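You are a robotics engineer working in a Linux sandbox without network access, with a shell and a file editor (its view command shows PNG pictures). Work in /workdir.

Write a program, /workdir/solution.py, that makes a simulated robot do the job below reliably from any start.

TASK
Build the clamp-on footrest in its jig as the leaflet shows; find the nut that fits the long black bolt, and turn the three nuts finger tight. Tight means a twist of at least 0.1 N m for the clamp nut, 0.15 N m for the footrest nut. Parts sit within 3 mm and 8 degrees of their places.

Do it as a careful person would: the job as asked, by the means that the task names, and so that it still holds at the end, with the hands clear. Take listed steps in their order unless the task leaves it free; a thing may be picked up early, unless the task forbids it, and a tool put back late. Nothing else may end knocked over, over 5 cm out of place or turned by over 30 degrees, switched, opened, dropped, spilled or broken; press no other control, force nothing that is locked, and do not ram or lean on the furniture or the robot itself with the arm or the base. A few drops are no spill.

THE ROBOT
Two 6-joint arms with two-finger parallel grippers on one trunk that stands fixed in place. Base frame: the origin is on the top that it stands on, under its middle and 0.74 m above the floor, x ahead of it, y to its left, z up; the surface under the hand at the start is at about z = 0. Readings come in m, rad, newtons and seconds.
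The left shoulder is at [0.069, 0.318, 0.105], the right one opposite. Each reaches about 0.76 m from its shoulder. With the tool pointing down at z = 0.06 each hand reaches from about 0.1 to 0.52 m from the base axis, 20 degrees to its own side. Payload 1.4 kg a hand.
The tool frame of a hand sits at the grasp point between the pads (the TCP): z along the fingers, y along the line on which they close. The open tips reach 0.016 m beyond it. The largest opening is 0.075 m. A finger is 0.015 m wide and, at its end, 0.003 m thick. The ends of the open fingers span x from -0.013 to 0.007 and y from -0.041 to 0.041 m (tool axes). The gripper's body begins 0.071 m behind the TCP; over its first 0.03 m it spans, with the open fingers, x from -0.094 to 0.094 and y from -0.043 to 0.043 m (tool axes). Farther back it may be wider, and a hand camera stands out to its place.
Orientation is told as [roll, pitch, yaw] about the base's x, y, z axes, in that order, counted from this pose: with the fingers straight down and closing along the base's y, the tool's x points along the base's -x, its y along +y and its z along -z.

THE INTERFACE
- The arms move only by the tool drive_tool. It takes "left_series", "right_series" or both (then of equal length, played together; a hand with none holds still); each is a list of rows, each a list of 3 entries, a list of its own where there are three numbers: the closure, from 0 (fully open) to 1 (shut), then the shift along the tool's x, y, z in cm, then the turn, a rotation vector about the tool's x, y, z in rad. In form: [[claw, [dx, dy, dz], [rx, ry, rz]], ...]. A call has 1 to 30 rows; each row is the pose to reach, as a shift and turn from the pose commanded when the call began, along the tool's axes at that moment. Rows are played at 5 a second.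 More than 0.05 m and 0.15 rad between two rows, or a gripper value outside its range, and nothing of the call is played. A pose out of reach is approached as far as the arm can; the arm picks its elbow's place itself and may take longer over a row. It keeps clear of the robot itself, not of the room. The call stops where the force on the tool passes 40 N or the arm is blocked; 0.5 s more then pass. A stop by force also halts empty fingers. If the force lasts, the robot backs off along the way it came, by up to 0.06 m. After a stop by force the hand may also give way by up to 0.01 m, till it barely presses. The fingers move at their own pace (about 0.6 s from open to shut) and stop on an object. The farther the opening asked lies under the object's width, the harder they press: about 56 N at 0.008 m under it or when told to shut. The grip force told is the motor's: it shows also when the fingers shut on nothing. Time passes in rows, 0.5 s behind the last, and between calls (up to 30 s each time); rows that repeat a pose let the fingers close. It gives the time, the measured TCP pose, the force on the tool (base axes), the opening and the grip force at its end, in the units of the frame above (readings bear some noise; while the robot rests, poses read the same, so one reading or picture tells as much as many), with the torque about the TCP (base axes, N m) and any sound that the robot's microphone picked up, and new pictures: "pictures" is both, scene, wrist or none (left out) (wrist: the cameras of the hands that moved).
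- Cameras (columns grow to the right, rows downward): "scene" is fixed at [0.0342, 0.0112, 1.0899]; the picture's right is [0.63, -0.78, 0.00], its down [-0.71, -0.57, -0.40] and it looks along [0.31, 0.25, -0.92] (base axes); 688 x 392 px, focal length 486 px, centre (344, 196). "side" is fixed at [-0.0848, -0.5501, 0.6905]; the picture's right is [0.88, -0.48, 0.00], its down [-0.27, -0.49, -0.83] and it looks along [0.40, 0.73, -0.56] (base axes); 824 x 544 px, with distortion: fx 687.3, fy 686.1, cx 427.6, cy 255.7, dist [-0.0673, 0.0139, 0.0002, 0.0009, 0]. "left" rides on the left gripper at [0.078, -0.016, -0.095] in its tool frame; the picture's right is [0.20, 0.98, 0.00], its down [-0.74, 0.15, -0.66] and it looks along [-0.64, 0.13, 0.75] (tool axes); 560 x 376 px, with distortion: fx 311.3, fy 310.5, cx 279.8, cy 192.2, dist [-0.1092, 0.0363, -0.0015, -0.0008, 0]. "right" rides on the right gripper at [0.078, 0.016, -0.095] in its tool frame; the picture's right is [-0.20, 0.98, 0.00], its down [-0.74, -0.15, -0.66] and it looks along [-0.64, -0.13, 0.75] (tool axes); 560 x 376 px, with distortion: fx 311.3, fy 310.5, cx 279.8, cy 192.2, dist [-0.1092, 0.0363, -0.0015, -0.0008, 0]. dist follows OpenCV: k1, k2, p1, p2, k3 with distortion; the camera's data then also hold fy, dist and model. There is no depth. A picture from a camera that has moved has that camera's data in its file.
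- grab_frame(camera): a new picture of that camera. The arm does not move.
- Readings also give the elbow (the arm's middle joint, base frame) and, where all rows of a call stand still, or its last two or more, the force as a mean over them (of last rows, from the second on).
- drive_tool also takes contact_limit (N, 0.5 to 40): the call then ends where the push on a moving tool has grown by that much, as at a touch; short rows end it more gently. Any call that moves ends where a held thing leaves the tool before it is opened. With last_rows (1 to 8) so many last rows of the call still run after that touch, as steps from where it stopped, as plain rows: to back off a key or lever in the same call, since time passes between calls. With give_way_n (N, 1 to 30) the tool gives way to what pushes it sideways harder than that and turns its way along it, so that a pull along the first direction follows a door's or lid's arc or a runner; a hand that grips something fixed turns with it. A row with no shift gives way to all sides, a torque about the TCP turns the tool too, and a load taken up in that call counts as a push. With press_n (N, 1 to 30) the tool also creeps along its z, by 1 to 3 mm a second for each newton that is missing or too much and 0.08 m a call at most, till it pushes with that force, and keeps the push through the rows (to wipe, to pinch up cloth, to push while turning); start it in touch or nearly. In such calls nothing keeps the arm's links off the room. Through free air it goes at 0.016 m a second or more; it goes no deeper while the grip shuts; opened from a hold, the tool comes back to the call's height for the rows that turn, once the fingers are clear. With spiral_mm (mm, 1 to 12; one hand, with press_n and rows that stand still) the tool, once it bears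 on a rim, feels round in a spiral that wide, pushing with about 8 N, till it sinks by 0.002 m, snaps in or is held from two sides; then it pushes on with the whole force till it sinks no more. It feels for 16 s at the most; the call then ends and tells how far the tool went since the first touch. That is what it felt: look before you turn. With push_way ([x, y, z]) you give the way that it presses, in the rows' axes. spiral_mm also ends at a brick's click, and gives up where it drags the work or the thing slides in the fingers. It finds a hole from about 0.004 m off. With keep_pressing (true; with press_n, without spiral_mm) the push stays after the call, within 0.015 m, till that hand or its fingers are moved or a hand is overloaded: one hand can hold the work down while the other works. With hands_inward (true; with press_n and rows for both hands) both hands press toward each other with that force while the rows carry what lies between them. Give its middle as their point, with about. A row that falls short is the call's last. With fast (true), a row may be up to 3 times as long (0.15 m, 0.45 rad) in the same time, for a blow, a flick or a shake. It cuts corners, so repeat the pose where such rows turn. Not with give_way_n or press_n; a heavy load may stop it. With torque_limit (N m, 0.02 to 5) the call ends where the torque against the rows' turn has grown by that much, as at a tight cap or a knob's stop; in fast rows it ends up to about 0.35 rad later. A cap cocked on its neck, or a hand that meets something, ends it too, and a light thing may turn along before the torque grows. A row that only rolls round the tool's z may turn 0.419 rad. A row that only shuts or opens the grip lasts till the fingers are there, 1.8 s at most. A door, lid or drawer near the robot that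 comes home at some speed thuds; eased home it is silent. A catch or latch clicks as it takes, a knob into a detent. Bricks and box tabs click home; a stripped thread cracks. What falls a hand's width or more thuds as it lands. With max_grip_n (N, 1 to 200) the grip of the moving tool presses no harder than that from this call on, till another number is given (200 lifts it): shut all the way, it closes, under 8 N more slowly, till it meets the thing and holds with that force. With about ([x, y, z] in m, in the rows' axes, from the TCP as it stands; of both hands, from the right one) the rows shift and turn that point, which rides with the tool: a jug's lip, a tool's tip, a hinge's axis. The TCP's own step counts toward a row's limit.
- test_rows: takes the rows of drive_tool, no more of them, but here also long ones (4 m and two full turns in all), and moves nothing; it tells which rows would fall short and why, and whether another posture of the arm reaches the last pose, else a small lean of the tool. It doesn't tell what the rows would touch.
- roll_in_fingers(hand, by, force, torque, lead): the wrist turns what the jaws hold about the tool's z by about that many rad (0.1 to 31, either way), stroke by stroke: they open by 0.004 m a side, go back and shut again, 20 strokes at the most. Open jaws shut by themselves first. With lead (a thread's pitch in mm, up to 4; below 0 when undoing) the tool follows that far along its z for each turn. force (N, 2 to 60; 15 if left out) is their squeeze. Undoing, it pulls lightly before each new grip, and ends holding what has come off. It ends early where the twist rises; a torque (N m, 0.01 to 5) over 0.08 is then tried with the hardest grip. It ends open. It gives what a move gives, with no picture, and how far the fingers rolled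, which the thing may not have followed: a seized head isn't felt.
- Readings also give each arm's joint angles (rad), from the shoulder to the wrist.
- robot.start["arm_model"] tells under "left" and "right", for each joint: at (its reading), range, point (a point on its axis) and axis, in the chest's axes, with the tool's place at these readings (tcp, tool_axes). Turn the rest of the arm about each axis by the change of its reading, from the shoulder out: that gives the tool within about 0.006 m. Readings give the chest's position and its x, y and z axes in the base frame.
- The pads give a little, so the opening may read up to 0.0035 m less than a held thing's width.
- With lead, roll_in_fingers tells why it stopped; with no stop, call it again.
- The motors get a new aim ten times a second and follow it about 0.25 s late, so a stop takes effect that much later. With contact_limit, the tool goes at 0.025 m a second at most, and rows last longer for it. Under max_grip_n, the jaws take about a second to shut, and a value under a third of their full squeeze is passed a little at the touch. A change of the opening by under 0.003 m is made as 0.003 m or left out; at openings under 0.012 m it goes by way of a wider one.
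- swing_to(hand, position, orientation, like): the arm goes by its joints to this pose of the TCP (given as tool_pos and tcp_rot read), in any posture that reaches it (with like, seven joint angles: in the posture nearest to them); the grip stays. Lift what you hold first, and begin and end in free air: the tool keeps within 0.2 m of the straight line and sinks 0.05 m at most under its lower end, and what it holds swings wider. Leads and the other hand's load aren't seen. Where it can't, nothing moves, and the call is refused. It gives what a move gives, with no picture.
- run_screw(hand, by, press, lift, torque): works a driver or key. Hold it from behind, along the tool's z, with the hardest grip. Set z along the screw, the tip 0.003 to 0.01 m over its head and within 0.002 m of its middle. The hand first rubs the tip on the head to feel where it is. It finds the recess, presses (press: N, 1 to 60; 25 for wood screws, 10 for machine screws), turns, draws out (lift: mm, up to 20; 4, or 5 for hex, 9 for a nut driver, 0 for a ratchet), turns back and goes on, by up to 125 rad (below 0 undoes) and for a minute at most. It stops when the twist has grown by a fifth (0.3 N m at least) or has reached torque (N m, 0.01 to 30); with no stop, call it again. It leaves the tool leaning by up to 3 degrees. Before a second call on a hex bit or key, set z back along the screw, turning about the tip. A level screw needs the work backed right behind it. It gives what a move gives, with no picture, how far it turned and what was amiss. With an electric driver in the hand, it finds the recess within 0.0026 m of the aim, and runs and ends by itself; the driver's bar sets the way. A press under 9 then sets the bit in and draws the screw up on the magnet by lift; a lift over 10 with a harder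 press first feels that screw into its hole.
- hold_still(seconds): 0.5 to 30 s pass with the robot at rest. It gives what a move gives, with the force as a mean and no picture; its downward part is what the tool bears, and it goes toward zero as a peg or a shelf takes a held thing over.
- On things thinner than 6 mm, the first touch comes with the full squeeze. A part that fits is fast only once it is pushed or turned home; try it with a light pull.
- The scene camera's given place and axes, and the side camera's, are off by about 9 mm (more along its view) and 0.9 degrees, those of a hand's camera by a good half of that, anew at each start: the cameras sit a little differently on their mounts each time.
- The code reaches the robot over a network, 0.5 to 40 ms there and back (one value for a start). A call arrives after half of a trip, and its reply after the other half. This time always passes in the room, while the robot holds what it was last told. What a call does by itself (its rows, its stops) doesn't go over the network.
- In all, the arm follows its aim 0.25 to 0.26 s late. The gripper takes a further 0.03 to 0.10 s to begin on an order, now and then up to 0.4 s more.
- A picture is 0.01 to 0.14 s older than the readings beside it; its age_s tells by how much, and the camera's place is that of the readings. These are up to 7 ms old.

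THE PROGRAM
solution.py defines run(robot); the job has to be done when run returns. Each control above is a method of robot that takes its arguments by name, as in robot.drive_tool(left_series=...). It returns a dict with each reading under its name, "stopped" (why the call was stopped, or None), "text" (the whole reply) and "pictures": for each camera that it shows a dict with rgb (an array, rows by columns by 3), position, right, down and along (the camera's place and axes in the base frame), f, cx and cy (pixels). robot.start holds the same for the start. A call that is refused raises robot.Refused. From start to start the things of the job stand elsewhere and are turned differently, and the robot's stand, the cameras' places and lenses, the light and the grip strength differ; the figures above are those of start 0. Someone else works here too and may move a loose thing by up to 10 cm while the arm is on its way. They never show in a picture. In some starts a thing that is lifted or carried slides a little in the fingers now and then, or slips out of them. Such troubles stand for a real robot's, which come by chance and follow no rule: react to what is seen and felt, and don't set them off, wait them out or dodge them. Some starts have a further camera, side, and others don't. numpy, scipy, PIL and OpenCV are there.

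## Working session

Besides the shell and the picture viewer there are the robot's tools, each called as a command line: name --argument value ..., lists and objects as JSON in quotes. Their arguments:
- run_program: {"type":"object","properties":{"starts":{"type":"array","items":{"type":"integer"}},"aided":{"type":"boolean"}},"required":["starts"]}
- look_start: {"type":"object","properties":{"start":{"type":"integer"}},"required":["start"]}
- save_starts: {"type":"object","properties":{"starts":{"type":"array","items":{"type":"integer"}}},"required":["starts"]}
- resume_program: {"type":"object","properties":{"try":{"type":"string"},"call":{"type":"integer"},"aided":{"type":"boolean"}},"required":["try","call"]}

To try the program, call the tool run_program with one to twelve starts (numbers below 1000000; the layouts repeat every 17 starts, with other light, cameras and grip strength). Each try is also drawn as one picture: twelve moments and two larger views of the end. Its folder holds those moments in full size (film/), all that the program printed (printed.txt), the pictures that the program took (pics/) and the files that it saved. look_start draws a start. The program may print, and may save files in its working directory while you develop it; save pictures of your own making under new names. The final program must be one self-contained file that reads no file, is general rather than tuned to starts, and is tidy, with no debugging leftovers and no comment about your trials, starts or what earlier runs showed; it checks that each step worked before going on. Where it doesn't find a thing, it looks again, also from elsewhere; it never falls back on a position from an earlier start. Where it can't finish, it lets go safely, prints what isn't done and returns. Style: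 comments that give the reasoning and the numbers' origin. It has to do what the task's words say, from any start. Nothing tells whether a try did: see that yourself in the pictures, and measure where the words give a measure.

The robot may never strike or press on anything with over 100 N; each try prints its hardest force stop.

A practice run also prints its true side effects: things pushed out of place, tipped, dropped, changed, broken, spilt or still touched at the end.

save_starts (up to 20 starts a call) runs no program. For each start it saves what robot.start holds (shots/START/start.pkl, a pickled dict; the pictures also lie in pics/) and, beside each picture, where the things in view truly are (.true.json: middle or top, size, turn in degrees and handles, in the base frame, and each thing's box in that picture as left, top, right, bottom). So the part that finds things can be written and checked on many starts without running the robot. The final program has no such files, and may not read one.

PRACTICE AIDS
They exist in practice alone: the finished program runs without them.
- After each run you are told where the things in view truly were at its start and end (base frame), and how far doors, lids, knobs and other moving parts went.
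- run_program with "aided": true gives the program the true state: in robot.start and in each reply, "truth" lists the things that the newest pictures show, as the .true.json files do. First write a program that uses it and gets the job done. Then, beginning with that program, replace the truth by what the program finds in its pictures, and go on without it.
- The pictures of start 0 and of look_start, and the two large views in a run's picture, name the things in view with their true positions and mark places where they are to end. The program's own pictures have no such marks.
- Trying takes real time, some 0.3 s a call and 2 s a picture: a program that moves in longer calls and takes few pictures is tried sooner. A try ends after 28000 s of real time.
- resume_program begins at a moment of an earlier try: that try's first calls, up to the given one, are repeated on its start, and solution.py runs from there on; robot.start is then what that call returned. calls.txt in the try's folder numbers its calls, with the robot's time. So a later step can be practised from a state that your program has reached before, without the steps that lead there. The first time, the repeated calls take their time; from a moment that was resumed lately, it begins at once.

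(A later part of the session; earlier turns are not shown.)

```bash
cd /workdir; cat src/j_work.py
```

```text
# ---------------------------------------------------------------------------------- handling parts

# Things of much the same size and colour are told apart by comparing how well each would fit.
RIVALS = {kind: group for group in (("washer", *SILVER_NUTS), ("clamp nut", "puck")) for kind in group}
PARKED = np.array([-0.8, -0.3, 1.75, 1.2, PI / 2, 0])       # folded up, and turned to its own side


class Workshop:
    """The two hands, what they know of the table, and how they find, take and put down parts."""

    def __init__(self, robot):
        self.robot = robot
        self.hands = [Hand(robot, side) for side in ("left", "right")]
        self.hand, self.helper = self.hands     # one builds; the other watches, and hands over what is out of reach
        self.hand.other, self.helper.other = self.helper, self.hand
        self.bench = Bench(self.hands)
        self.jig = None
        self.seated = []        # the parts in the jig
        self.spurned = []       # poses of the tool at which a grasp has failed
        self.failed = []        # and the kinds and places of the things that were to be grasped
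        self.last_seen = {}     # for each kind, where to begin looking if it is gone
        self.ghosts = []        # things that were thought to be there, but did not show from near
        self.home = None        # the pose from which the held part was taken, if it may go back there
        self.lying = None       # and how it rested there
        self.bare = None        # points of the table with nothing near

    def park(self, hand):
        self.bench.travel(hand, PARKED, opening=OPEN)

    def jig_places(self):
        """Where the jig may be: as the scene camera shows it, then with the arm out of its way, then as the hand does."""
        for _ in range(2):
            yield from jig_guesses([View(self.robot.grab_frame(camera="scene")["pictures"]["scene"])])
            self.park(self.hand)
        sweep = grid(np.arange(-1.5, 1.3, 0.45), [-0.2], [1.45], [1.3], [PI / 2], (-1, 1))
        yield from jig_guesses(views_from(self.bench, self.hand, sweep))

    def find_jig(self):
        """Find the jig and calibrate the building hand on it. Returns the views of it."""
        for guess in self.jig_places():
            try:
                views = jig_views(self.bench, self.hand, guess, 14)
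                self.jig = Thing("jig", calibrate(self.hand, views, guess, False), JIG)
                return views
            except Trouble as trouble:
                print("Looking elsewhere for the jig:", trouble)
        raise Trouble("no jig is to be seen")

    def look_over_table(self):
        """Find the jig, the leaflets and the parts."""
        bench, hand = self.bench, self.hand
        self.park(self.helper)
        views = self.find_jig()
        bench.things, centre = [self.jig], self.jig.T[:3, 3]
        views += survey(bench, hand, hand.arm.base, 0.15, views)
        for blot in Chart(bench, views, hand.arm.base, 0.17).peaks("bolt", resting("bolt"), [0], 1, self.known()):
            blot.rests = laid_out("bolt")
            bench.things += [blot] * int(blot.score > 0.35)
        note("near bolt", [(mm(t.centre), t.score) for t in bench.things[1:]])
        bench.lean = np.inf
        views += survey(bench, hand, centre, 0.42, views)
        chart = Chart(bench, views, centre, 0.45)
        bench.leaflets = find_leaflets(chart, self.jig) or bench.leaflets
        bench.things += find(chart, [*GRIPS, "clamp nut", "oversize nut", "undersize nut"], self.known())
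        self.bare = chart.bare()

    def calibrate_helper(self):
        self.park(self.hand)
        calibrate(self.helper, jig_views(self.bench, self.helper, self.jig.T, 10), self.jig.T, True)
        self.park(self.helper)

    def known(self):
        return self.bench.fixed + self.bench.leaflets + self.bench.things

    def loose(self, kind):
        return [thing for thing in self.bench.things if thing.kind == kind and thing not in self.seated]

    def near(self, point, radius=0.1):
        return [thing for thing in self.bench.things if norm((thing.centre - point)[:2]) < radius + thing.shape.radius]

    def close_views(self, hand, point, count):
        return views_from(self.bench, hand, self.bench.postures_to_see(hand, point, count))

    def suspects(self, kind):
        """What may be a loose thing of this kind: the known ones, then what shows round where it was, wider and wider."""
        hand, bench = self.hand, self.bench
        rivals = [thing for other in RIVALS.get(kind, ()) for thing in self.loose(other) if thing.rests and not thing.sure]
        yield from dict.fromkeys(sorted(self.loose(kind), key=self.failures) + rivals)
        centre, views = self.last_seen.get(kind, self.jig.T[:3, 3]) * (1, 1, 0), []
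        for centre, radius in ((centre, 0.14), (centre, 0.28), (self.jig.T[:3, 3], 0.5)):
            views += self.close_views(hand, centre, 2)
            views += survey(bench, hand, centre, radius, views)
            # What has only been seen from afar may have been mistaken, and be what is sought.
            known = [thing for thing in self.known() if thing.sure or thing.rests is None or radius < 0.2]
            found = candidates(Chart(bench, views, centre, radius + 0.04), kind, known, True)
            for thing in found:
                thing.score -= 0.3 * sum(ghost.kind == kind and overlap(ghost, thing) for ghost in self.ghosts)
            found = sorted(found, key=lambda thing: -thing.score)[:3]
            note("seek", kind, radius, len(views), [(mm(t.centre), round(float(t.score), 2)) for t in found])
            yield from (thing for thing in found if thing.score > 0.35)

    def failures(self, thing):
        """How many grasps have failed at a thing."""
        return sum(kind == thing.kind and norm(at - thing.centre) < 0.008 for kind, at in self.failed)

    def seek(self, kind):
        """A loose thing of this kind, seen from near. After two failed grasps at a doubtful one, a better one is sought."""
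        doubtful = None
        for suspect in self.suspects(kind):
            if suspect.kind == kind and suspect in self.bench.things:
                self.last_seen[kind] = suspect.centre
            thing = self.inspect(self.hand, suspect)
            if thing and thing.kind == kind and not (doubtful and thing.score < 0.9 * doubtful.score):
                if self.failures(thing) != 2 or (thing.score > 0.9 * FITS[kind] and "nut" not in kind):
                    return thing
                doubtful = doubtful or thing
        if doubtful not in self.bench.things:
            raise Trouble(f"no {kind} is to be seen")
        return doubtful

    def inspect(self, hand, suspect):
        """Look at a loose thing from near. Returns what is there, with its pose measured, or None."""
        bench = self.bench
        views = self.close_views(hand, suspect.centre, 3)
        if not views:
            views = survey(bench, hand, suspect.centre, 0.04, [])
        if suspect in bench.things:
            bench.things.remove(suspect)
        others = [other for other in self.near(suspect.centre) if other.rests is None or not overlap(other, suspect)]
        trials = [refine(kind, suspect.place, suspect.rests if kind == suspect.kind else
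                         laid_out(kind) + fallen(kind) * int(tilt_of(suspect.rest) > 1), views, others)
                  for kind in RIVALS.get(suspect.kind, [suspect.kind])]
        thing = max(trials, key=lambda trial: trial.score)
        note("inspect", suspect.kind, len(views), np.round([t.score for t in trials], 2), thing.kind, mm(thing.T[:3, 3]), tilt_of(thing.T).round(2))
        if thing.score < FITS[thing.kind] * (2 / 3 if tilt_of(thing.T) < 1 else 0.55):
            self.ghosts.append(suspect)
            return None
        (thing.T,), _ = measure(views, [thing], [freedom(thing)], pivots=[pose(thing.centre)])
        if LOOKS[thing.kind][1] == PI / 3 and abs(thing.T[2, 2]) > 0.99:      # a hexagon's turn shows only faintly
            thing.T = max(thing.T @ about("z", np.arange(-PI / 6, PI / 6, PI / 48)),
                          key=lambda T: agreement(Thing(thing.kind, T), views, others))
        thing.sure = True
        bench.things = [thing] + [other for other in bench.things
                                  if other.rests is None or not overlap(other, thing, 3 * MM if other.sure else 1 * MM)]
        if thing.kind in BLOCKS and not self.loose(BLOCKS[thing.kind]):
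            bench.things += filter(None, [find_block(thing, yaw_of(self.jig.T) + PI / 2, views, others)])
            note(" block", [(round(b.score, 2), mm((inv(self.jig.T) @ b.T)[:2, 3])) for b in self.loose(BLOCKS[thing.kind])])
        return thing

    @staticmethod
    def holds(thing):
        """The ways to take hold of a thing, the better first: the poses that it may be taken to have, and grips."""
        if tilt_of(thing.T) < 1:
            yield thing.T @ twins(thing.kind), grips(thing.kind)
        if not 0.2 < tilt_of(thing.T) < 1:      # between level fingers, a flat thing that leans would flip up
            yield thing.T[None], rough_grips(thing)

    def take(self, hand, thing, poses, plan, lift=LIFT[-1]):
        """Take a thing that may have any of these poses, as planned, and lift it."""
        _, grip, width, (way, *_) = plan
        bench, opening, T, slant = self.bench, width + 2 * GAP, poses[way % len(poses)], SLANTS[way // len(poses)]
        top = apply(T, thing.shape.corners)[:, 2].max() - (T @ grip)[2, 3] + TIP
        over = hand.solve(way_up(np.linspace(0.02, LIFT[-1] if slant.any() else top + 0.018, 8), slant) @ T @ grip)
        good = (hand.arm.room(over) > 0.03) & (bench.clearance(hand, over, opening) > 0.003) & (hand.own_gap(over) > 0.006)
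        hand.grip(opening)
        try:
            bench.travel(hand, over[max(np.cumprod(good).sum() - 1, 0)])
            part = self.grasp(hand, thing, T, grip, width)
        except Trouble:
            self.spurned.append(T @ grip)
            self.failed.append((thing.kind, thing.centre))
            self.let_go(hand, opening)
            raise
        bench.things.remove(thing)
        hand.held, hand.held_width = Thing(thing.kind, inv(hand.tool) @ part), hand.width
        hand.held.T[1, 3] -= hand.held.centre[1]         # closing has drawn it to the middle
        if thing.kind == "rubber":      # its grooves, 9 mm apart, show from so near
            hand.held.shape = rubber_shape(hand.width / MM, range(9, 64, 9))
        self.home = part if tilt_of(part) < 0.01 and thing not in self.seated else None
        self.lying = lying_of(thing)
        bench.back_off(hand, lift)
        self.look_at_held(hand)

    def grasp(self, hand, thing, T, grip, width):
        """From just over a thing, go down and shut the fingers on it. Returns its pose."""
        # From here the camera shows how the fingers stand to it, whatever the arm's errors are.
        view, part = hand.look_close(), Thing(thing.kind, T)
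        others = [other for other in self.near(thing.centre) if other is not thing]
        part.T, score = scan(part, [view], square(5 * MM, 0.5 * MM), others=others)
        note(" over", round(score, 2), mm((part.T - T)[:3, 3]))
        self.robot.note("over", view=view.T, part=(part.kind, part.T), T=T, tool=hand.tool, mount=hand.mount(), width=hand.width)
        if score > 0.6 * thing.score:
            part.T = locate(part, [view], [1 * MM, 1 * MM, 0, 0, 0, 0.03], (2, 2), others)
        elif self.failures(thing):      # it has been found here again, so it only shows badly from above
            part.T = T
        else:
            raise Trouble(f"the {thing.kind} has moved")
        grasp = part.T @ grip
        tips = min(apply(T, shape.corners)[:, 2].min() for shape, T in hand.screens(grasp)[:2])
        with contextlib.suppress(FellShort):    # next to its own body, the robot may refuse the last millimetres
            hand.glide(up(0.008) @ grasp)
            hand.settle(up(0.008) @ grasp, 1 * MM, tries=2)
            if tips < 1.5 * MM:     # that is less than the arm's error, so the fingers feel for the table
                hand.glide(up(-3 * MM) @ grasp, 1.5 * MM, free=False)
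                hand.follow(hand.q, free=False)     # and ease off, or they would stick to it as they close
            else:
                hand.glide(grasp, 2 * MM)
                hand.settle(grasp, 0.8 * MM, tries=3, free=False)
        note(" at", mm((hand.tool - grasp)[:3, 3]), mm(tips), hand.reply[hand.side + "_force"])
        if hand.tool[2, 3] > grasp[2, 3] - min(tips, 0) + 5.5 * MM or norm((hand.tool - grasp)[:2, 3]) > GAP:
            raise Trouble(f"something is in the fingers' way at the {thing.kind}")
        width = own_width(thing, grip, width)
        self.shut(hand, thing.kind, width)
        least, most = 0.6 * width - 1 * MM, width + 2.5 * MM
        if thing.kind == "footrest nut" and width < 20 * MM:
            # By its flats it reads 1 mm under its width, and the other silver nuts differ from it by 2.5 mm or more.
            least, most = width - 2.3 * MM, width + 1.2 * MM
        if not least < hand.width < most:
            raise Trouble(f"the fingers missed the {thing.kind}: they read {hand.width / MM:.1f} mm")
        return part.T

    @staticmethod
    def shut(hand, kind, width):
        """Shut the fingers on a part. Where they meet a nut's flange, they try again a little higher."""
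        hand.grip(0, SQUEEZE.get(kind, 200))
        for _ in range(2):
            if "nut" in kind and width + 2 * MM < hand.width < width + 8 * MM:
                note("  flange", hand.width)
                hand.grip(width + 2 * GAP)
                hand.glide(up(2 * MM) @ hand.tool, free=False)
                hand.grip(0)

    @staticmethod
    def still_held(hand):
        if hand.width < hand.held_width - 3 * MM:
            raise Trouble(f"the {hand.held.kind} has slipped out")

    def look_at_held(self, hand):
        """See whether the held part has slid down. More than that cannot be told from one picture."""
        self.still_held(hand)
        part, views = Thing(hand.held.kind, hand.tool @ hand.held.T, hand.held.shape), [hand.look_close()]
        near = scan(part, views, square(1 * MM, 0.5 * MM, np.arange(-4, 4.1, 0.5) * MM))
        far = scan(part, views, still_gripped(part, hand.tool, hand.width, square(1 * MM, 0.5 * MM, np.arange(-30, 0, 0.5) * MM)))
        note(" held %.2f %.2f" % (near[1], far[1]), mm((near[0] - part.T)[2, 3]), mm((far[0] - part.T)[2, 3]))
        if far[1] > near[1] + 0.05:
            hand.held.T = inv(hand.tool) @ far[0]

    def let_go(self, hand, opening, height=0.035):
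        hand.grip(opening)
        hand.held = None
        self.bench.back_off(hand, height)

    def put_downs(self, hand, kind, seat, lying, drops=(0, 4, 8, 14)):
        """Stacks of poses in which a part may be put on the bare table, with how it then rests; the handiest first.

        Best is upright, with a turn to the building arm like that in its seat, so that one grip serves for
        both; else it is put as it was lying. Where the fingertips reach below it, it is let go a little higher.
        """
        spots, chosen = np.c_[self.bare, np.full(len(self.bare), 0.005)], []
        room = SHAPES[kind].radius + 0.025
        for thing in self.known():
            spots = spots[thing.shape.distance(apply(inv(thing.T), spots), room + 0.01) > room]
        cost = sum((norm(spots[:, :2] - other.arm.base, axis=1) - 0.28) ** 2 for other in (hand, self.hand))
        cost += 0.1 * norm(spots - self.jig.T[:3, 3], axis=1) ** 2
        for _ in range(min(len(spots), 8)):
            chosen.append(spots[cost.argmin()] * (1, 1, 0))
            cost[norm(spots - chosen[-1], axis=1) < 0.05] += 1
        rests = righted(kind, lying)
        if tilt_of(lying) > 0.1:        # a part that leans on its block falls flat when it is put down so
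            rests.insert(len(rests) * int(tilt_of(lying) > 1), lying)
        for rest, drop, spread, spot in itertools.product(rests, drops, (0.45, PI), chosen):
            round_arm = [np.arctan2(*(point[:2] - self.hand.arm.base)[::-1]) for point in (spot, seat[:3, 3])]
            yaws = np.arange(0, 2 * PI, PI / 12)
            yaws = yaws[abs(wrap(yaws, LOOKS[kind][1] or PI / 12)) <= spread] + yaw_of(seat) + round_arm[0] - round_arm[1]
            yield pose(spot + (0, 0, drop * MM)) @ about("z", yaws) @ rest, rest

    def put_aside(self, hand, seat):
        """Put the held part down: back where it was, or else wherever that can be done."""
        kind, shape = hand.held.kind, SHAPES[hand.held.kind]
        home = [] if self.home is None else [(self.home[None], resting(kind))]
        # If it has slid or swung too far in the fingers for anything else, it goes down as it hangs now.
        hanging = resting(kind, pose(turn=turn_of(hand.tool @ hand.held.T)))
        for poses, rest in itertools.chain(home, self.put_downs(hand, kind, seat, self.lying),
                                           self.put_downs(hand, kind, seat, hanging, (0, 8, 16, 24, 32))):
            plan = plan_grip(self.bench, hand, (inv(hand.held.T)[None], np.full(1, hand.width), np.zeros(1)),
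                             [raised(poses, LIFT + 2 * MM)])
            if plan:
                break
        else:
            raise Trouble(f"there is no place to put the {kind} down")
        T = poses[plan[3][0]]
        note("put down", kind, mm(T[:3, 3]), tilt_of(T).round(2))
        self.bench.travel(hand, hand.solve(up(0.025) @ T @ inv(hand.held.T)))
        self.look_at_held(hand)
        hand.glide(up(0.006) @ T @ inv(hand.held.T), free=False)
        hand.glide(up(-0.001) @ T @ inv(hand.held.T), 2 * MM, free=False)
        thing = Thing(kind, pose((hand.tool @ hand.held.T - T)[:3, 3] * (1, 1, 0)) @ T)
        thing.rests = laid_out(kind) + fallen(kind) * ("nut" in kind or bool(tilt_of(T) > 0.1))
        thing.rest = min(thing.rests, key=lambda other: norm((other - rest)[2, :3]))
        self.bench.things.insert(0, thing)
        self.let_go(hand, hand.width + 2 * GAP, apply(T, shape.corners)[:, 2].max() - hand.tool[2, 3] + 0.035)

    def bring(self, hand, thing, seat):
        """Put a thing that cannot be taken straight to its seat where it can. Returns whether this hand could."""
        options = []
        for here, choices in self.holds(thing):
            start = lifted(hand, thing, here)
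            plan = plan_grip(self.bench, hand, choices, [start], thing, self.spurned)
            if plan:
                options.append((plan[0] + 0.5 * len(options), here, choices, start))
                if plan[0] < 0.8:
                    break
        for _, here, choices, start in sorted(options, key=lambda option: option[0]):
            for poses, _ in self.put_downs(hand, thing.kind, seat, lying_of(thing)):
                plan = plan_grip(self.bench, hand, choices, [start, raised(poses, LIFT)], thing, self.spurned)
                if plan:
                    note("bring", hand.side, thing.kind, "%.2f" % plan[0], "lean %.2f" % tilt_of(start[plan[3][0], 0] @ plan[1] @ DOWN), "slant", plan[3][0] // len(here), "width", mm(plan[2]))
                    self.take(hand, thing, here, plan)
                    self.home = None
                    self.put_aside(hand, seat)
                    return True
        return False

    def fetch(self, kind, ways):
        """Take a part so that it can go along one of these ways, which is returned; regrip it first if need be."""
        hand, helper = self.hand, self.helper
        for regrips in range(4):
            thing, plan = self.seek(kind), None
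            here, choices = next(self.holds(thing))
            if tilt_of(thing.T) < 1 or kind == "U-bolt":    # what has fallen over is stood up first, if it can stand
                plan = plan_grip(self.bench, hand, choices, [lifted(hand, thing, here), ways], thing, self.spurned)
            good = plan and (plan[0] < 2.5 or regrips or kind == "U-bolt")
            if not good and self.bring(hand, thing, ways[0, 0]):
                continue
            if plan:
                note(kind, "plan %.2f pitch %.1f" % (plan[0], -np.arctan2(-plan[1][2, 0], -plan[1][2, 2])), mm(plan[1][:3, 3]), "slant", plan[3][0] // len(here))
                self.take(hand, thing, here, plan)
                return ways[plan[3][1]]
            self.park(hand)
            thing = self.inspect(helper, thing)
            if not thing or not self.bring(helper, thing, ways[0, 0]):
                break
            self.park(helper)
        raise Trouble(f"the {kind} is out of reach")
```

```bash
cd /workdir; cat src/k_job.py
```

```text
# ---------------------------------------------------------------------------------- the job

class Step:
    """A part's seat in the jig (y and z in mm, turn in degrees), what it goes onto, and the heights
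    (mm, of its origin in the jig) at which it meets the top of that and has to be lined up."""

    def __init__(self, kind, y, z, yaw, *stops):
        self.kind, self.stops = kind, stops
        self.seat = pose((0, y * MM, z * MM)) @ about("z", np.radians(yaw))
        self.thing = None       # the part, once it is in
        self.aim = None         # the pose that it was last meant to have there
        self.stuck = False      # whether it sits too high or aslant
        self.done = False


TRIES = 8
LEAST_SCORE = 0.33      # parts in the jig score 0.4 to 0.9, and an empty seat up to 0.3
LEG_TOP, BOLT_TOP = 72.3, 151.5
# Nuts: the thread's pitch, how far they slide onto its tip, and the twist to stop at, which is twice
# what is asked: the torque's reading errs by up to 0.1 N m, and the pads give way at about 0.5 N m.
THREADS = {"clamp nut": (1.25 * MM, 3.1 * MM, 0.25), "footrest nut": (1.75 * MM, 4.4 * MM, 0.35)}
# Where to try a hole, from where the pictures show it: twice there, then on a ring round it.
POKES = np.vstack([np.zeros((2, 3)), ring(1.7, 0, n=7)[np.arange(7) * 3 % 7]]) * MM
TWISTS = np.array([0, 0, 0, 0, 0.25, -0.25, 0.5, 0.12, -0.12])      # and the bolt's head, in other turns


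def leaflet_steps():
    return [Step("bolt", POST_Y, 46.5, 0, (54, None)),
            Step("U-bolt", U_Y, 11.3, 90, (31, None)),
            Step("tube", U_Y, 33.9, 0, (LEG_TOP + 8, "U-bolt")),
            Step("saddle", U_Y, 42, 90, (LEG_TOP, "U-bolt")),
            Step("bracket", 1, 56, -90, (BOLT_TOP, "bolt"), (LEG_TOP, "U-bolt")),
            Step("clamp nut", U_Y - LEG, 62, 0, (LEG_TOP, "U-bolt")),
            Step("clamp nut", U_Y + LEG, 62, 0, (LEG_TOP, "U-bolt")),
            Step("rubber", POST_Y, 61.5, 0, (BOLT_TOP, "bolt")),
            Step("washer", POST_Y, 133.5, 0, (BOLT_TOP, "bolt")),
            Step("footrest nut", POST_Y, 136.5, 0, (BOLT_TOP, "bolt"))]


class Job(Workshop):

    def __init__(self, robot):
        super().__init__(robot)
        self.steps = leaflet_steps()
        self.lookouts = []      # the postures from which the helper watches a part go in, each with its error there

    def alike(self, step):
        return [other for other in self.steps if other.kind == step.kind]

    def part(self, kind):
        return next((thing for thing in self.seated if thing.kind == kind), None)

    def ways(self, step):
        """The ways into its seat, one for each turn that a part may have there."""
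        seats = self.jig.T @ step.seat @ twins(step.kind)
        entry = step.stops[0][0] * MM - step.seat[2, 3]
        if step.kind not in THREADS:
            return raised(seats, np.r_[0, np.linspace(5 * MM, entry + 0.012, 5)])
        # A nut may have any turn, and there has to be room to start it by a sixth of a turn.
        seats = self.jig.T @ step.seat @ about("z", np.arange(0, 2 * PI, PI / 12)) @ up(entry - THREADS[step.kind][1])
        return seats[:, None] @ np.concatenate([up([0, 0.005, 0.016]), about("z", [-PI / 6, -PI / 3])])

    def sight(self, onto=None, touching=False, guided=False):
        """Measure the held part, the tool and what the part goes onto against the jig, with both hands' cameras.

        guided: the part is already on its rods or in its socket, where it cannot swing.
        """
        hand, held, helper = self.hand, self.hand.held, self.helper
        self.still_held(hand)
        targets = [onto] if onto else []
        anchors = [thing for thing in [self.jig, *self.seated] if thing is not onto]
        doubts = [[0.5 * MM, 0.3 * MM, 0.5 * MM, 0.01, 0.01, 0.015]] + [[0.3 * MM] * 2 + [0] + [0.005] * 3] * len(targets)
        watched = []
        for q, _ in self.lookouts:
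            if norm(helper.q - q) > 0.1:
                self.bench.travel(helper, q)
            watched.append((helper.look(), hand.tool))
        views = [hand.look_close()]
        for view, then in watched:
            view.crept = then @ inv(hand.tool)
            views.append(view)
        believed = np.array([view.T for view in views])
        cameras = inv([hand.error] + [error for _, error in self.lookouts]) @ believed
        # The part is first taken to be where it was, and is only sought elsewhere if that fits worse than it did.
        for search in (False, True):
            tool = cameras[0] @ inv(hand.mount())
            for view, T in zip(views, cameras):
                view.T, view.screens = T, view.screens if view.hand is hand else hand.screens(inv(T) @ tool)
            part = Thing(held.kind, tool @ held.T, held.shape)
            if search:
                part.T = between_pads(part, views, tool, hand.width, anchors + targets, touching)
            poses, cameras = measure(views, [part, *targets], doubts, anchors, (6, 5, 4, 3, 2, 2)[2 * search:], part,
                                     [tool @ up(0.008)] + [thing.T for thing in targets])
            for item, T in zip([part, *views], [poses[0], *cameras]):
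                item.T = T
            score = scan(part, views, np.zeros((1, 3)))[1]
            if guided or 0 < held.score < score + 0.05:
                break
        before = held.T  # DEV
        held.T, held.score = hand.mount() @ inv(cameras[0]) @ part.T, score
        if onto:
            onto.T = poses[1]
        hand.error, *errors = believed @ inv(cameras)
        self.lookouts = [(q, error) for (q, _), error in zip(self.lookouts, errors)][::-1]     # the next begins from here
        note(" sight %.2f" % held.score, "S" * int(search), mm((held.T - before)[:3, 3]), mm(turn_of(held.T @ inv(before))), "arm", mm((hand.error @ poses[0] - poses[0])[:3, 3]), *[mm((e @ poses[0] - poses[0])[:3, 3]) for e in errors])
        self.robot.note("sight2", before=before, believed=believed, width=hand.width, score=held.score, onto=bool(onto), touching=touching, cameras=cameras, part=(part.kind, poses[0]), things=[(t.kind, t.T) for t in anchors + targets], mount=hand.mount())

    def add_lookout(self, way):
        """Give the helper one more place to watch from, while the building hand goes through these postures.

        One is mostly enough; but if the holding hand's camera sees little of the jig, nothing else
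        tells how far the part is along the helper's line of sight.
        """
        first = self.lookouts[0][0] if self.lookouts else None
        self.lookouts.append((self.bench.posture_to_watch(self.helper, self.hand, way, first), np.eye(4)))

    def tool_for(self, T):
        """Where to send the tool, for the held part to get to T."""
        return self.hand.error @ T @ inv(self.hand.held.T)

    def install(self, step):
        """Take a part from the table to its seat; a nut only onto the tip of its thread."""
        hand, bench, kind = self.hand, self.bench, step.kind
        seat = self.lift_off(step) if step.thing else self.fetch(kind, self.ways(step))[0]
        hand.error, self.lookouts = np.eye(4), []
        hover = step.stops[0][0] * MM + 0.012 - seat[2, 3]
        # It may slide down on the way, so it arrives as much higher as the arm allows.
        path = hand.solve(self.tool_for(up(np.r_[hover - 0.012, 0, hover + np.arange(0, 0.03, 0.005)]) @ seat))
        path = path[np.cumprod(hand.arm.room(path) > 0.02).astype(bool)]
        if len(path) < 3:
            raise Trouble(f"the {kind} has slid too far in the fingers")
        bench.travel(hand, path[-1])
        for _ in range(2 if kind == "bracket" else 1):      # that one hides the jig from the hand that holds it
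            self.add_lookout(path[[0, 1, -1]])
        step.aim = seat
        for k, (height, onto) in enumerate(step.stops):
            if k:
                self.slide_down(seat, (height + 9) * MM, self.part(onto))
            depth = THREADS[kind][1] if kind in THREADS else 6 * MM
            seat = self.enter(seat, height * MM, self.part(onto), depth, path[[0, 1, -1]])
        step.aim = self.start_nut(step) if kind in THREADS else self.push_home(seat)
        self.let_go(hand, hand.width + 2 * GAP, hover + 0.03)
        self.check(step)
        if not step.thing or step.stuck:
            raise Trouble(f"the {kind} is not in its seat")

    def lift_off(self, step):
        """Take a part that is stuck in the jig out again. Returns its seat."""
        thing, seat = step.thing, self.expected(step)
        lift = step.stops[0][0] * MM + 0.012 - thing.T[2, 3]
        ways = raised(thing.T @ twins(step.kind), np.r_[0, np.linspace(5 * MM, lift, 5)])
        plan = plan_grip(self.bench, self.hand, grips(step.kind), [ways], thing, self.spurned)
        if not plan:
            raise Trouble(f"the {step.kind} is stuck where it cannot be gripped")
        try:
            self.take(self.hand, thing, ways[:, 0], plan, lift)
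        finally:
            if self.hand.held:
                self.seated.remove(thing)
                step.thing = None
        return seat @ twins(step.kind)[plan[3][0]]

    def slide_down(self, seat, height, onto):
        """Lower the held part along the bolt to this height. It may catch where the thread meets the shank."""
        for aside in POKES[:5]:
            if self.lower(self.tool_for(pose(aside) @ self.lined_up(seat, height, onto)), 3 * MM, (0, 1, 2)):
                return
            self.hand.rise(6 * MM)
            self.sight(guided=True)
        raise Trouble(f"the {self.hand.held.kind} does not go down")

    def push_home(self, seat):
        """Lower the held part to its seat, or as near as the fingers can follow it, and return its pose."""
        hand = self.hand
        for _ in range(2):
            goals = up(np.arange(0, 0.01, 1 * MM)) @ seat
            free = self.bench.clearance(hand, hand.solve(goals @ inv(hand.held.T))) > -0.5 * MM
            goal = goals[free.argmax()]
            self.lower(self.tool_for(goal), 2 * MM, (0, 1, 2))
            self.sight(guided=True)
            T = inv(hand.error) @ hand.tool @ hand.held.T
            note(" down", free.argmax(), mm((inv(seat) @ T)[:3, 3]), mm(turn_of(inv(seat) @ T)), hand.reply["left_force"])
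            if T[2, 3] < goal[2, 3] + 3 * MM:
                return T
            hand.rise(3 * MM)       # pressing locks a part that is cocked on its rods
        if T[2, 3] > seat[2, 3] + 25 * MM:       # over less, it is left to slide home by itself
            raise Trouble(f"the {hand.held.kind} does not go down")
        return T

    def lined_up(self, seat, height, onto):
        """The pose in which a part, with its origin at this height, is in line with the top of what it goes onto."""
        T = up(height - seat[2, 3]) @ seat
        if onto is None:
            return T
        meant = self.jig.T @ next(step.seat for step in self.steps if step.thing is onto)
        top = onto.T @ up(onto.shape.corners[:, 2].max())
        turn = 0 if onto.kind == "bolt" or self.part("bracket") else wrap(yaw_of(onto.T) - yaw_of(meant), PI)
        return pose(top[:3, 3] * (1, 1, 0)) @ about("z", turn) @ pose(-meant[:3, 3] * (1, 1, 0)) @ T

    def enter(self, meant, height, onto, depth, way):
        """Line the held part up just over this height, and lower it by the depth past there. Returns its seat.

        Where it meets a rim, it is lifted and tried a little aside: dragged, it would take the loose bolt along.
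        """
        hand, slack = self.hand, min(3 * MM, depth - 1.3 * MM)
        hole = inv(meant) @ (*(onto.T if onto else meant)[:2, 3], meant[2, 3], 1)

        def tool_for(gap):
            return self.tool_for(pose(aside) @ self.lined_up(seat, height + gap, onto))

        def miss(gap):
            return ((tool_for(gap) - hand.tool) @ hand.held.T @ hole)[:3]

        self.sight(onto)
        for aside, twist in zip(POKES, TWISTS * (hand.held.kind == "bolt")):
            seat = meant @ about("z", twist)
            # The joints stick and slip, so that a millimetre is about as near as they get.
            for gap, within in np.array([(9, 2.5), (3, 0.7), (3, 0.9), (3, 1.1), (3, 1.4)]) * MM:
                if norm(miss(gap) * (1, 1, 0.3 * (gap < 5 * MM))) > within:
                    hand.settle(tool_for(gap), 0.6 * within, (hand.held.T @ hole)[:3], 3)
                    self.sight(onto)
                    note("  miss", mm(miss(gap)))
            through = self.lower(tool_for(-depth), slack, (0, 1))
            self.sight(onto, touching=True)
            note("  in", through, mm(aside), mm(miss(-depth)))
            if through and -miss(-depth)[2] < slack + 1 * MM:
                return seat
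            hand.rise(miss(6 * MM)[2] + 2 * MM)
            if len(self.lookouts) < 2:
                self.add_lookout(way)
                self.sight(onto)
        raise Trouble(f"the {hand.held.kind} does not go in")

    def lower(self, T, within, radii):
        """Lower the tool to T and press lightly; where the part catches, work it round in circles of these radii (mm).

        The arm gives by about 1.5 mm a newton, so the way is gone in pieces, to press with 10 N at most.
        """
        hand, start = self.hand, self.hand.tool
        off = inv(start) @ T
        pieces = int(norm(off[:3, 3]) / 0.014) + 1
        for k in range(1, pieces + 1):
            goal = moved(start, np.r_[off[:3, 3], turn_of(off)] * k / pieces)
            slack = within if k == pieces else 4 * MM
            hand.glide(up(-1.5 * MM * (k == pieces)) @ goal, 2 * MM, free=False)
            for radius in radii:
                if hand.tool[2, 3] < goal[2, 3] + slack:
                    break
                note("  caught", mm((hand.tool - goal)[:3, 3]), radius, hand.reply["left_force"])
                press = max(hand.tool[2, 3] - 5 * MM, goal[2, 3] - 3 * MM) - goal[2, 3]
                a = np.linspace(0, 4 * PI, 21)[:-1]
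                r = radius * MM * np.sin(a / 4) ** 0.5
                circles = pose(np.c_[r * np.cos(a), r * np.sin(a), np.full(len(a), press)])
                hand.follow(hand.solve(circles @ goal)[::1 if radius else 8], free=False)
                hand.glide(up(-1.5 * MM * (k == pieces)) @ goal, 2 * MM, free=False)
            if hand.tool[2, 3] > goal[2, 3] + slack:
                return False
        return True

    def expected(self, step):
        """Where a part in the jig should be: in its seat, turned as it was put in; a nut on its thread."""
        seats, T = self.jig.T @ step.seat @ twins(step.kind), step.thing.T if step.thing else step.aim
        if step.kind in THREADS:
            return pose((*seats[0, :2, 3], T[2, 3])) @ about("z", yaw_of(T))
        return seats[norm(turn_of(inv(seats) @ T), axis=1).argmin()]

    def look_in_jig(self, step, count):
        """Look at a step's part from a few sides, and measure all that is in the jig, starting from where it should be."""
        thing, views = step.thing, self.close_views(self.hand, step.thing.centre, count)
        if not views:
            raise Trouble(f"the {step.kind} cannot be looked at")
        for other in self.steps:
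            if other.thing:
                other.thing.T = self.expected(other)
        earlier = [other for other in self.seated if other is not thing]
        doubt = [1 * MM] * 3 + [0.015, 0.015, 0.03]
        _, cameras = measure(views, earlier, [doubt] * len(earlier), [self.jig], (6, 4, 3, 2))
        for view, T in zip(views, cameras):
            view.T = T
        heights = np.arange(step.seat[2, 3] - 3 * MM, step.stops[0][0] * MM + 2 * MM, 1 * MM) - thing.T[2, 3]
        turns = about("z", np.arange(-2, 3) * PI / 15) if LOOKS[step.kind][1] == PI / 3 else [np.eye(4)]
        thing.T, _ = scan(thing, views, square(3 * MM, 1 * MM, heights), turns, [self.jig, *earlier])
        poses, cameras = measure(views, self.seated, [doubt] * len(self.seated), [self.jig], (3, 3, 2, 2))
        for item, T in zip([*self.seated, *views], [*poses, *cameras]):
            item.T = T
        thing.score = scan(thing, views, square(0.5 * MM, 0.5 * MM), others=[self.jig, *earlier])[1]
        if step.kind == "washer":       # the bare rubber has much the same edges, but is 0.9 dark against 0.2 to 0.5
            face = apply(thing.T, ring(11.5, 3) * MM)
            thing.score *= np.mean([view.read(colours(view)[..., DARK], view.project(face)) for view in views]) < 0.8
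        self.robot.note("check", cameras=cameras, things=[(t.kind, t.T) for t in [self.jig, *self.seated]], kind=thing.kind)
        note(" seated %s %.2f" % (step.kind, thing.score), mm((inv(self.jig.T @ step.seat) @ thing.T)[:3, 3]), "tilt %.2f" % tilt_of(thing.T))

    def check(self, step):
        """Find out whether a step's part is in the jig, and whether it is down. Bad news takes a second, closer look."""
        self.park(self.helper)
        if not step.thing:
            step.thing = Thing(step.kind, self.expected(step))
            self.bench.things.append(step.thing)
            self.seated.append(step.thing)
        thing, first = step.thing, step.thing.T
        for count in (3, 5):
            thing.T = first
            self.look_in_jig(step, count)
            high = thing.T[2, 3] - step.seat[2, 3] > 2.5 * MM or tilt_of(thing.T) > 0.07
            step.stuck = high and step.kind not in THREADS
            if thing.score > LEAST_SCORE and not step.stuck:
                return
        if thing.score < LEAST_SCORE:
            self.bench.things.remove(thing)
            self.seated.remove(thing)
            step.thing = None

    def start_nut(self, step):
        """Give the held nut its first turn, pressing it lightly onto the thread. Returns its pose."""
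        hand = self.hand
        nut = hand.tool @ hand.held.T
        axis = pose(nut[:3, 3]) @ about("z", yaw_of(nut))
        path = hand.solve(up(-2 * MM) @ axis @ about("z", -np.arange(1, 19) * PI / 27) @ inv(hand.held.T))
        free = (hand.arm.room(path) > 0.02) & (self.bench.clearance(hand, path, hand.width + 2 * GAP) > 0)
        path = path[np.cumprod(free).astype(bool)]
        if len(path):
            hand.follow(path, free=False)
        note(" nut on", mm(inv(self.jig.T) @ inv(hand.error) @ nut[:, 3]), len(path))
        place = (inv(hand.error) @ nut)[:3, 3] - (0, 0, THREADS[step.kind][0] * len(path) / 54)
        return pose(place) @ about("z", yaw_of(inv(hand.error) @ hand.tool @ hand.held.T))

    def strokes(self, step):
        """The grip with which a nut can be turned farthest at a time, its width, and the turns from and to."""
        hand, nut = self.hand, step.thing
        yaws, lowest = np.arange(0, 2 * PI, PI / 36), (self.jig.T @ step.seat)[2, 3]
        poses = up([min(lowest - nut.T[2, 3], 0), 0, 0.014])[:, None] @ pose(nut.T[:3, 3]) @ about("z", yaws)
        best = -np.inf,
        for grip, width, cost in zip(*grips(step.kind)):
            q = hand.solve(poses @ grip)
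            free = (hand.arm.room(q) > 0.06).all(0)
            for level in q:
                free[free] = self.bench.clearance(hand, level[free], width + 2 * GAP, skip=[nut]) > 1 * MM
            runs, count = ndimage.label(np.tile(free, 2))
            for run in range(1, count + 1):
                first, last = np.flatnonzero(runs == run)[[0, -1]] * PI / 36
                merit = min(last - first, PI + 0.1) - 4 * cost
                if merit > best[0] and last - first > PI / 3 + 0.15:
                    trim = max(last - first - PI - 0.1, 0) / 2
                    best = merit, grip, width, last - trim, first + trim
        if len(best) == 1:
            raise Trouble(f"there is no room to turn the {step.kind}")
        note(" strokes pitch %.1f" % -np.arctan2(-best[1][2, 0], -best[1][2, 2]), np.round(best[3:], 2))
        return best[1:]

    def turn_nut(self, step, most):
        """Turn a nut down by up to so many radians. Returns how far it went, and whether it is tight."""
        hand, nut = self.hand, step.thing
        pitch, _, twist = THREADS[step.kind]
        grip, width, high, low = self.strokes(step)
        opening, turned, tight, error = width + 2 * GAP, 0, False, None

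        def tool_for(yaw, rise=0):
            return pose(nut.T[:3, 3] + np.outer(rise, (0, 0, 1))) @ about("z", yaw) @ grip

        while turned < most - 0.05 and not tight:
            start = high - (high - yaw_of(nut.T)) % (PI / 3)        # the fingers meet two flats
            hand.grip(opening)
            if error is None:
                self.bench.travel(hand, hand.solve(tool_for(start, 0.014)[0]))
                view = hand.look_close()
                _, (camera,) = measure([view], [], [], [self.jig, *self.seated])
                error = view.T @ inv(camera)
                hand.glide(error @ tool_for(start)[0], 3 * MM)
            else:
                now = start - (start - end) % (2 * PI)
                hand.follow(hand.solve(error @ tool_for(np.linspace(now, start, int((start - now) / 0.12) + 2)[1:])))
            hand.settle(error @ tool_for(start)[0], 1.2 * MM, tries=2)
            self.shut(hand, step.kind, width)
            if hand.width < width - 4 * MM:
                raise Trouble(f"the {step.kind} is not on its thread")
            w0 = hand.width  # DEV
            yaws = np.linspace(start, max(low, start - most + turned), 30)
            yaws = np.linspace(start, yaws[-1], int((start - yaws[-1]) / 0.1) + 2)[1:]
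            try:
                hand.follow(hand.solve(error @ tool_for(yaws, (yaws - start) * pitch / (2 * PI) - 0.5 * MM)),
                            free=False, torque_limit=twist)
            except Stopped:
                tight = True
            end = start - wrap(start - yaw_of(inv(error) @ hand.tool @ inv(grip)) - 2) - 2
            turned += start - end
            nut.T = pose(nut.T[:3, 3] - (0, 0, (start - end) * pitch / (2 * PI))) @ about("z", end)
            note("  T %.2f z%.1f w%.1f/%.1f m%.2f" % (start - end, nut.T[2, 3] * 1000, w0 * 1000, hand.width * 1000, hand.reply["left_moment"][2]), end="")
        self.let_go(hand, opening, 0.03)
        note("")
        return turned, tight

    def tighten(self, steps):
        """Run nuts down to their seats, and then tighten them by turns, so that the clamp stays level."""
        def above(step):
            return step.thing.T[2, 3] - step.seat[2, 3]

        def check(step):
            self.check(step)
            if not step.thing:
                raise Trouble(f"the {step.kind} is not on its thread")

        for step in steps:
            self.turn_nut(step, 2 * PI * above(step) / THREADS[step.kind][0] - PI)
            check(step)
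        settled = 0
        for step in steps * 8:
            turned, tight = self.turn_nut(step, 2 * PI)
            settled = settled + 1 if tight and turned < 0.5 else int(tight)
            if settled >= 2:
                break
            if above(step) < -2 * MM:
                check(step)
        else:
            raise Trouble(f"the {step.kind} does not get tight")
        for step in steps:
            check(step)
            if above(step) > 2.5 * MM:
                raise Trouble(f"the {step.kind} binds before it is down")

    def advance(self, step):
        """Get a step done from wherever it stands. Like nuts are tightened when the last of them is on."""
        alike = self.alike(step)
        for other in alike[:alike.index(step) + 1]:
            if not other.thing or other.stuck:
                self.install(other)
        if self.part("bolt"):           # now the rubber is the tallest loose part
            self.hand.floor = 0.09
        if step is alike[-1]:
            if step.kind in THREADS:
                self.tighten(alike)
            for other in alike:
                other.done = True

    def recover(self, step):
        """Get the hands empty and into free air, and see what has become of the step's part."""
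        self.free_hands(step)
        for other in self.alike(step):
            if other.aim is not None:       # what slips out over its seat may well fall into it
                self.check(other)

    def free_hands(self, step):
        if not self.helper.held and self.bench.lowest(self.helper, self.helper.q[None])[0] > 0.08:
            with contextlib.suppress(Trouble):      # it is tried again when the other hand has moved
                self.park(self.helper)
        for hand in self.hands:
            if hand.held:
                hand.grip(0, SQUEEZE.get(hand.held.kind, 200))
                if hand.width < hand.held_width - 3 * MM:
                    self.last_seen[hand.held.kind] = hand.tool[:3, 3]
                    note("TROUBLE dropped at", mm(hand.tool[:3, 3]))
                    self.let_go(hand, hand.held_width + 2 * GAP, 0.02)
            if hand.held:
                self.bench.back_off(hand, 0.11 if norm((hand.tool - self.jig.T)[:2, 3]) < 0.1 else 0.02)
                self.put_aside(hand, self.jig.T @ step.seat)
                for other in self.alike(step):
                    other.aim = other.thing and other.aim
            elif self.bench.clearance(hand, hand.q, floor=0.06)[0] < 0.008:
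                self.let_go(hand, hand.width + 2 * GAP * (hand.opening == 0))
        self.park(self.helper)

    def lift_hands(self):
        for hand in self.hands:
            self.bench.back_off(hand, 0.02)

    def attempt(self, action, recover):
        """Do something, and try again after trouble."""
        for tries in range(TRIES):
            try:
                if tries:
                    recover()
                return action()
            except Trouble as trouble:
                print("Trouble:", trouble)
        raise Trouble(f"given up after {TRIES} tries")

    def set_up(self):
        for action in (self.look_over_table, self.calibrate_helper):
            self.attempt(action, self.lift_hands)
        # The two bolts are one step of the leaflet. Next to the arm's base, the long one needs all the room there is.
        if any(norm(bolt.centre[:2] - self.hand.arm.base) < 0.085 for bolt in self.loose("bolt")):
            self.steps[:2] = self.steps[1::-1]

    def do(self, step):
        self.attempt(lambda: self.advance(step), lambda: self.recover(step))

    def withdraw(self):
        """End with the hands empty and clear of the work."""
        step = next((step for step in self.steps if not step.done), self.steps[-1])
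        try:
            self.attempt(lambda: (self.free_hands(step), self.park(self.hand)), self.lift_hands)
        except Trouble:
            for hand in self.hands:
                if hand.held:
                    print(f"The {hand.side} hand keeps hold of the {hand.held.kind}: it cannot be put down safely.")


def run(robot):
    job = Job(robot)
    try:
        job.set_up()
        for step in job.steps:
            job.do(step)
    except Exception as error:      # whatever it is, the hands have to be got clear
        print("Stopped:", error)
    job.withdraw()
    left = [step.kind for step in job.steps if not step.done]
    print("Not done: " + ", ".join(left) if left else "The footrest is built, and its three nuts are tight.")
```

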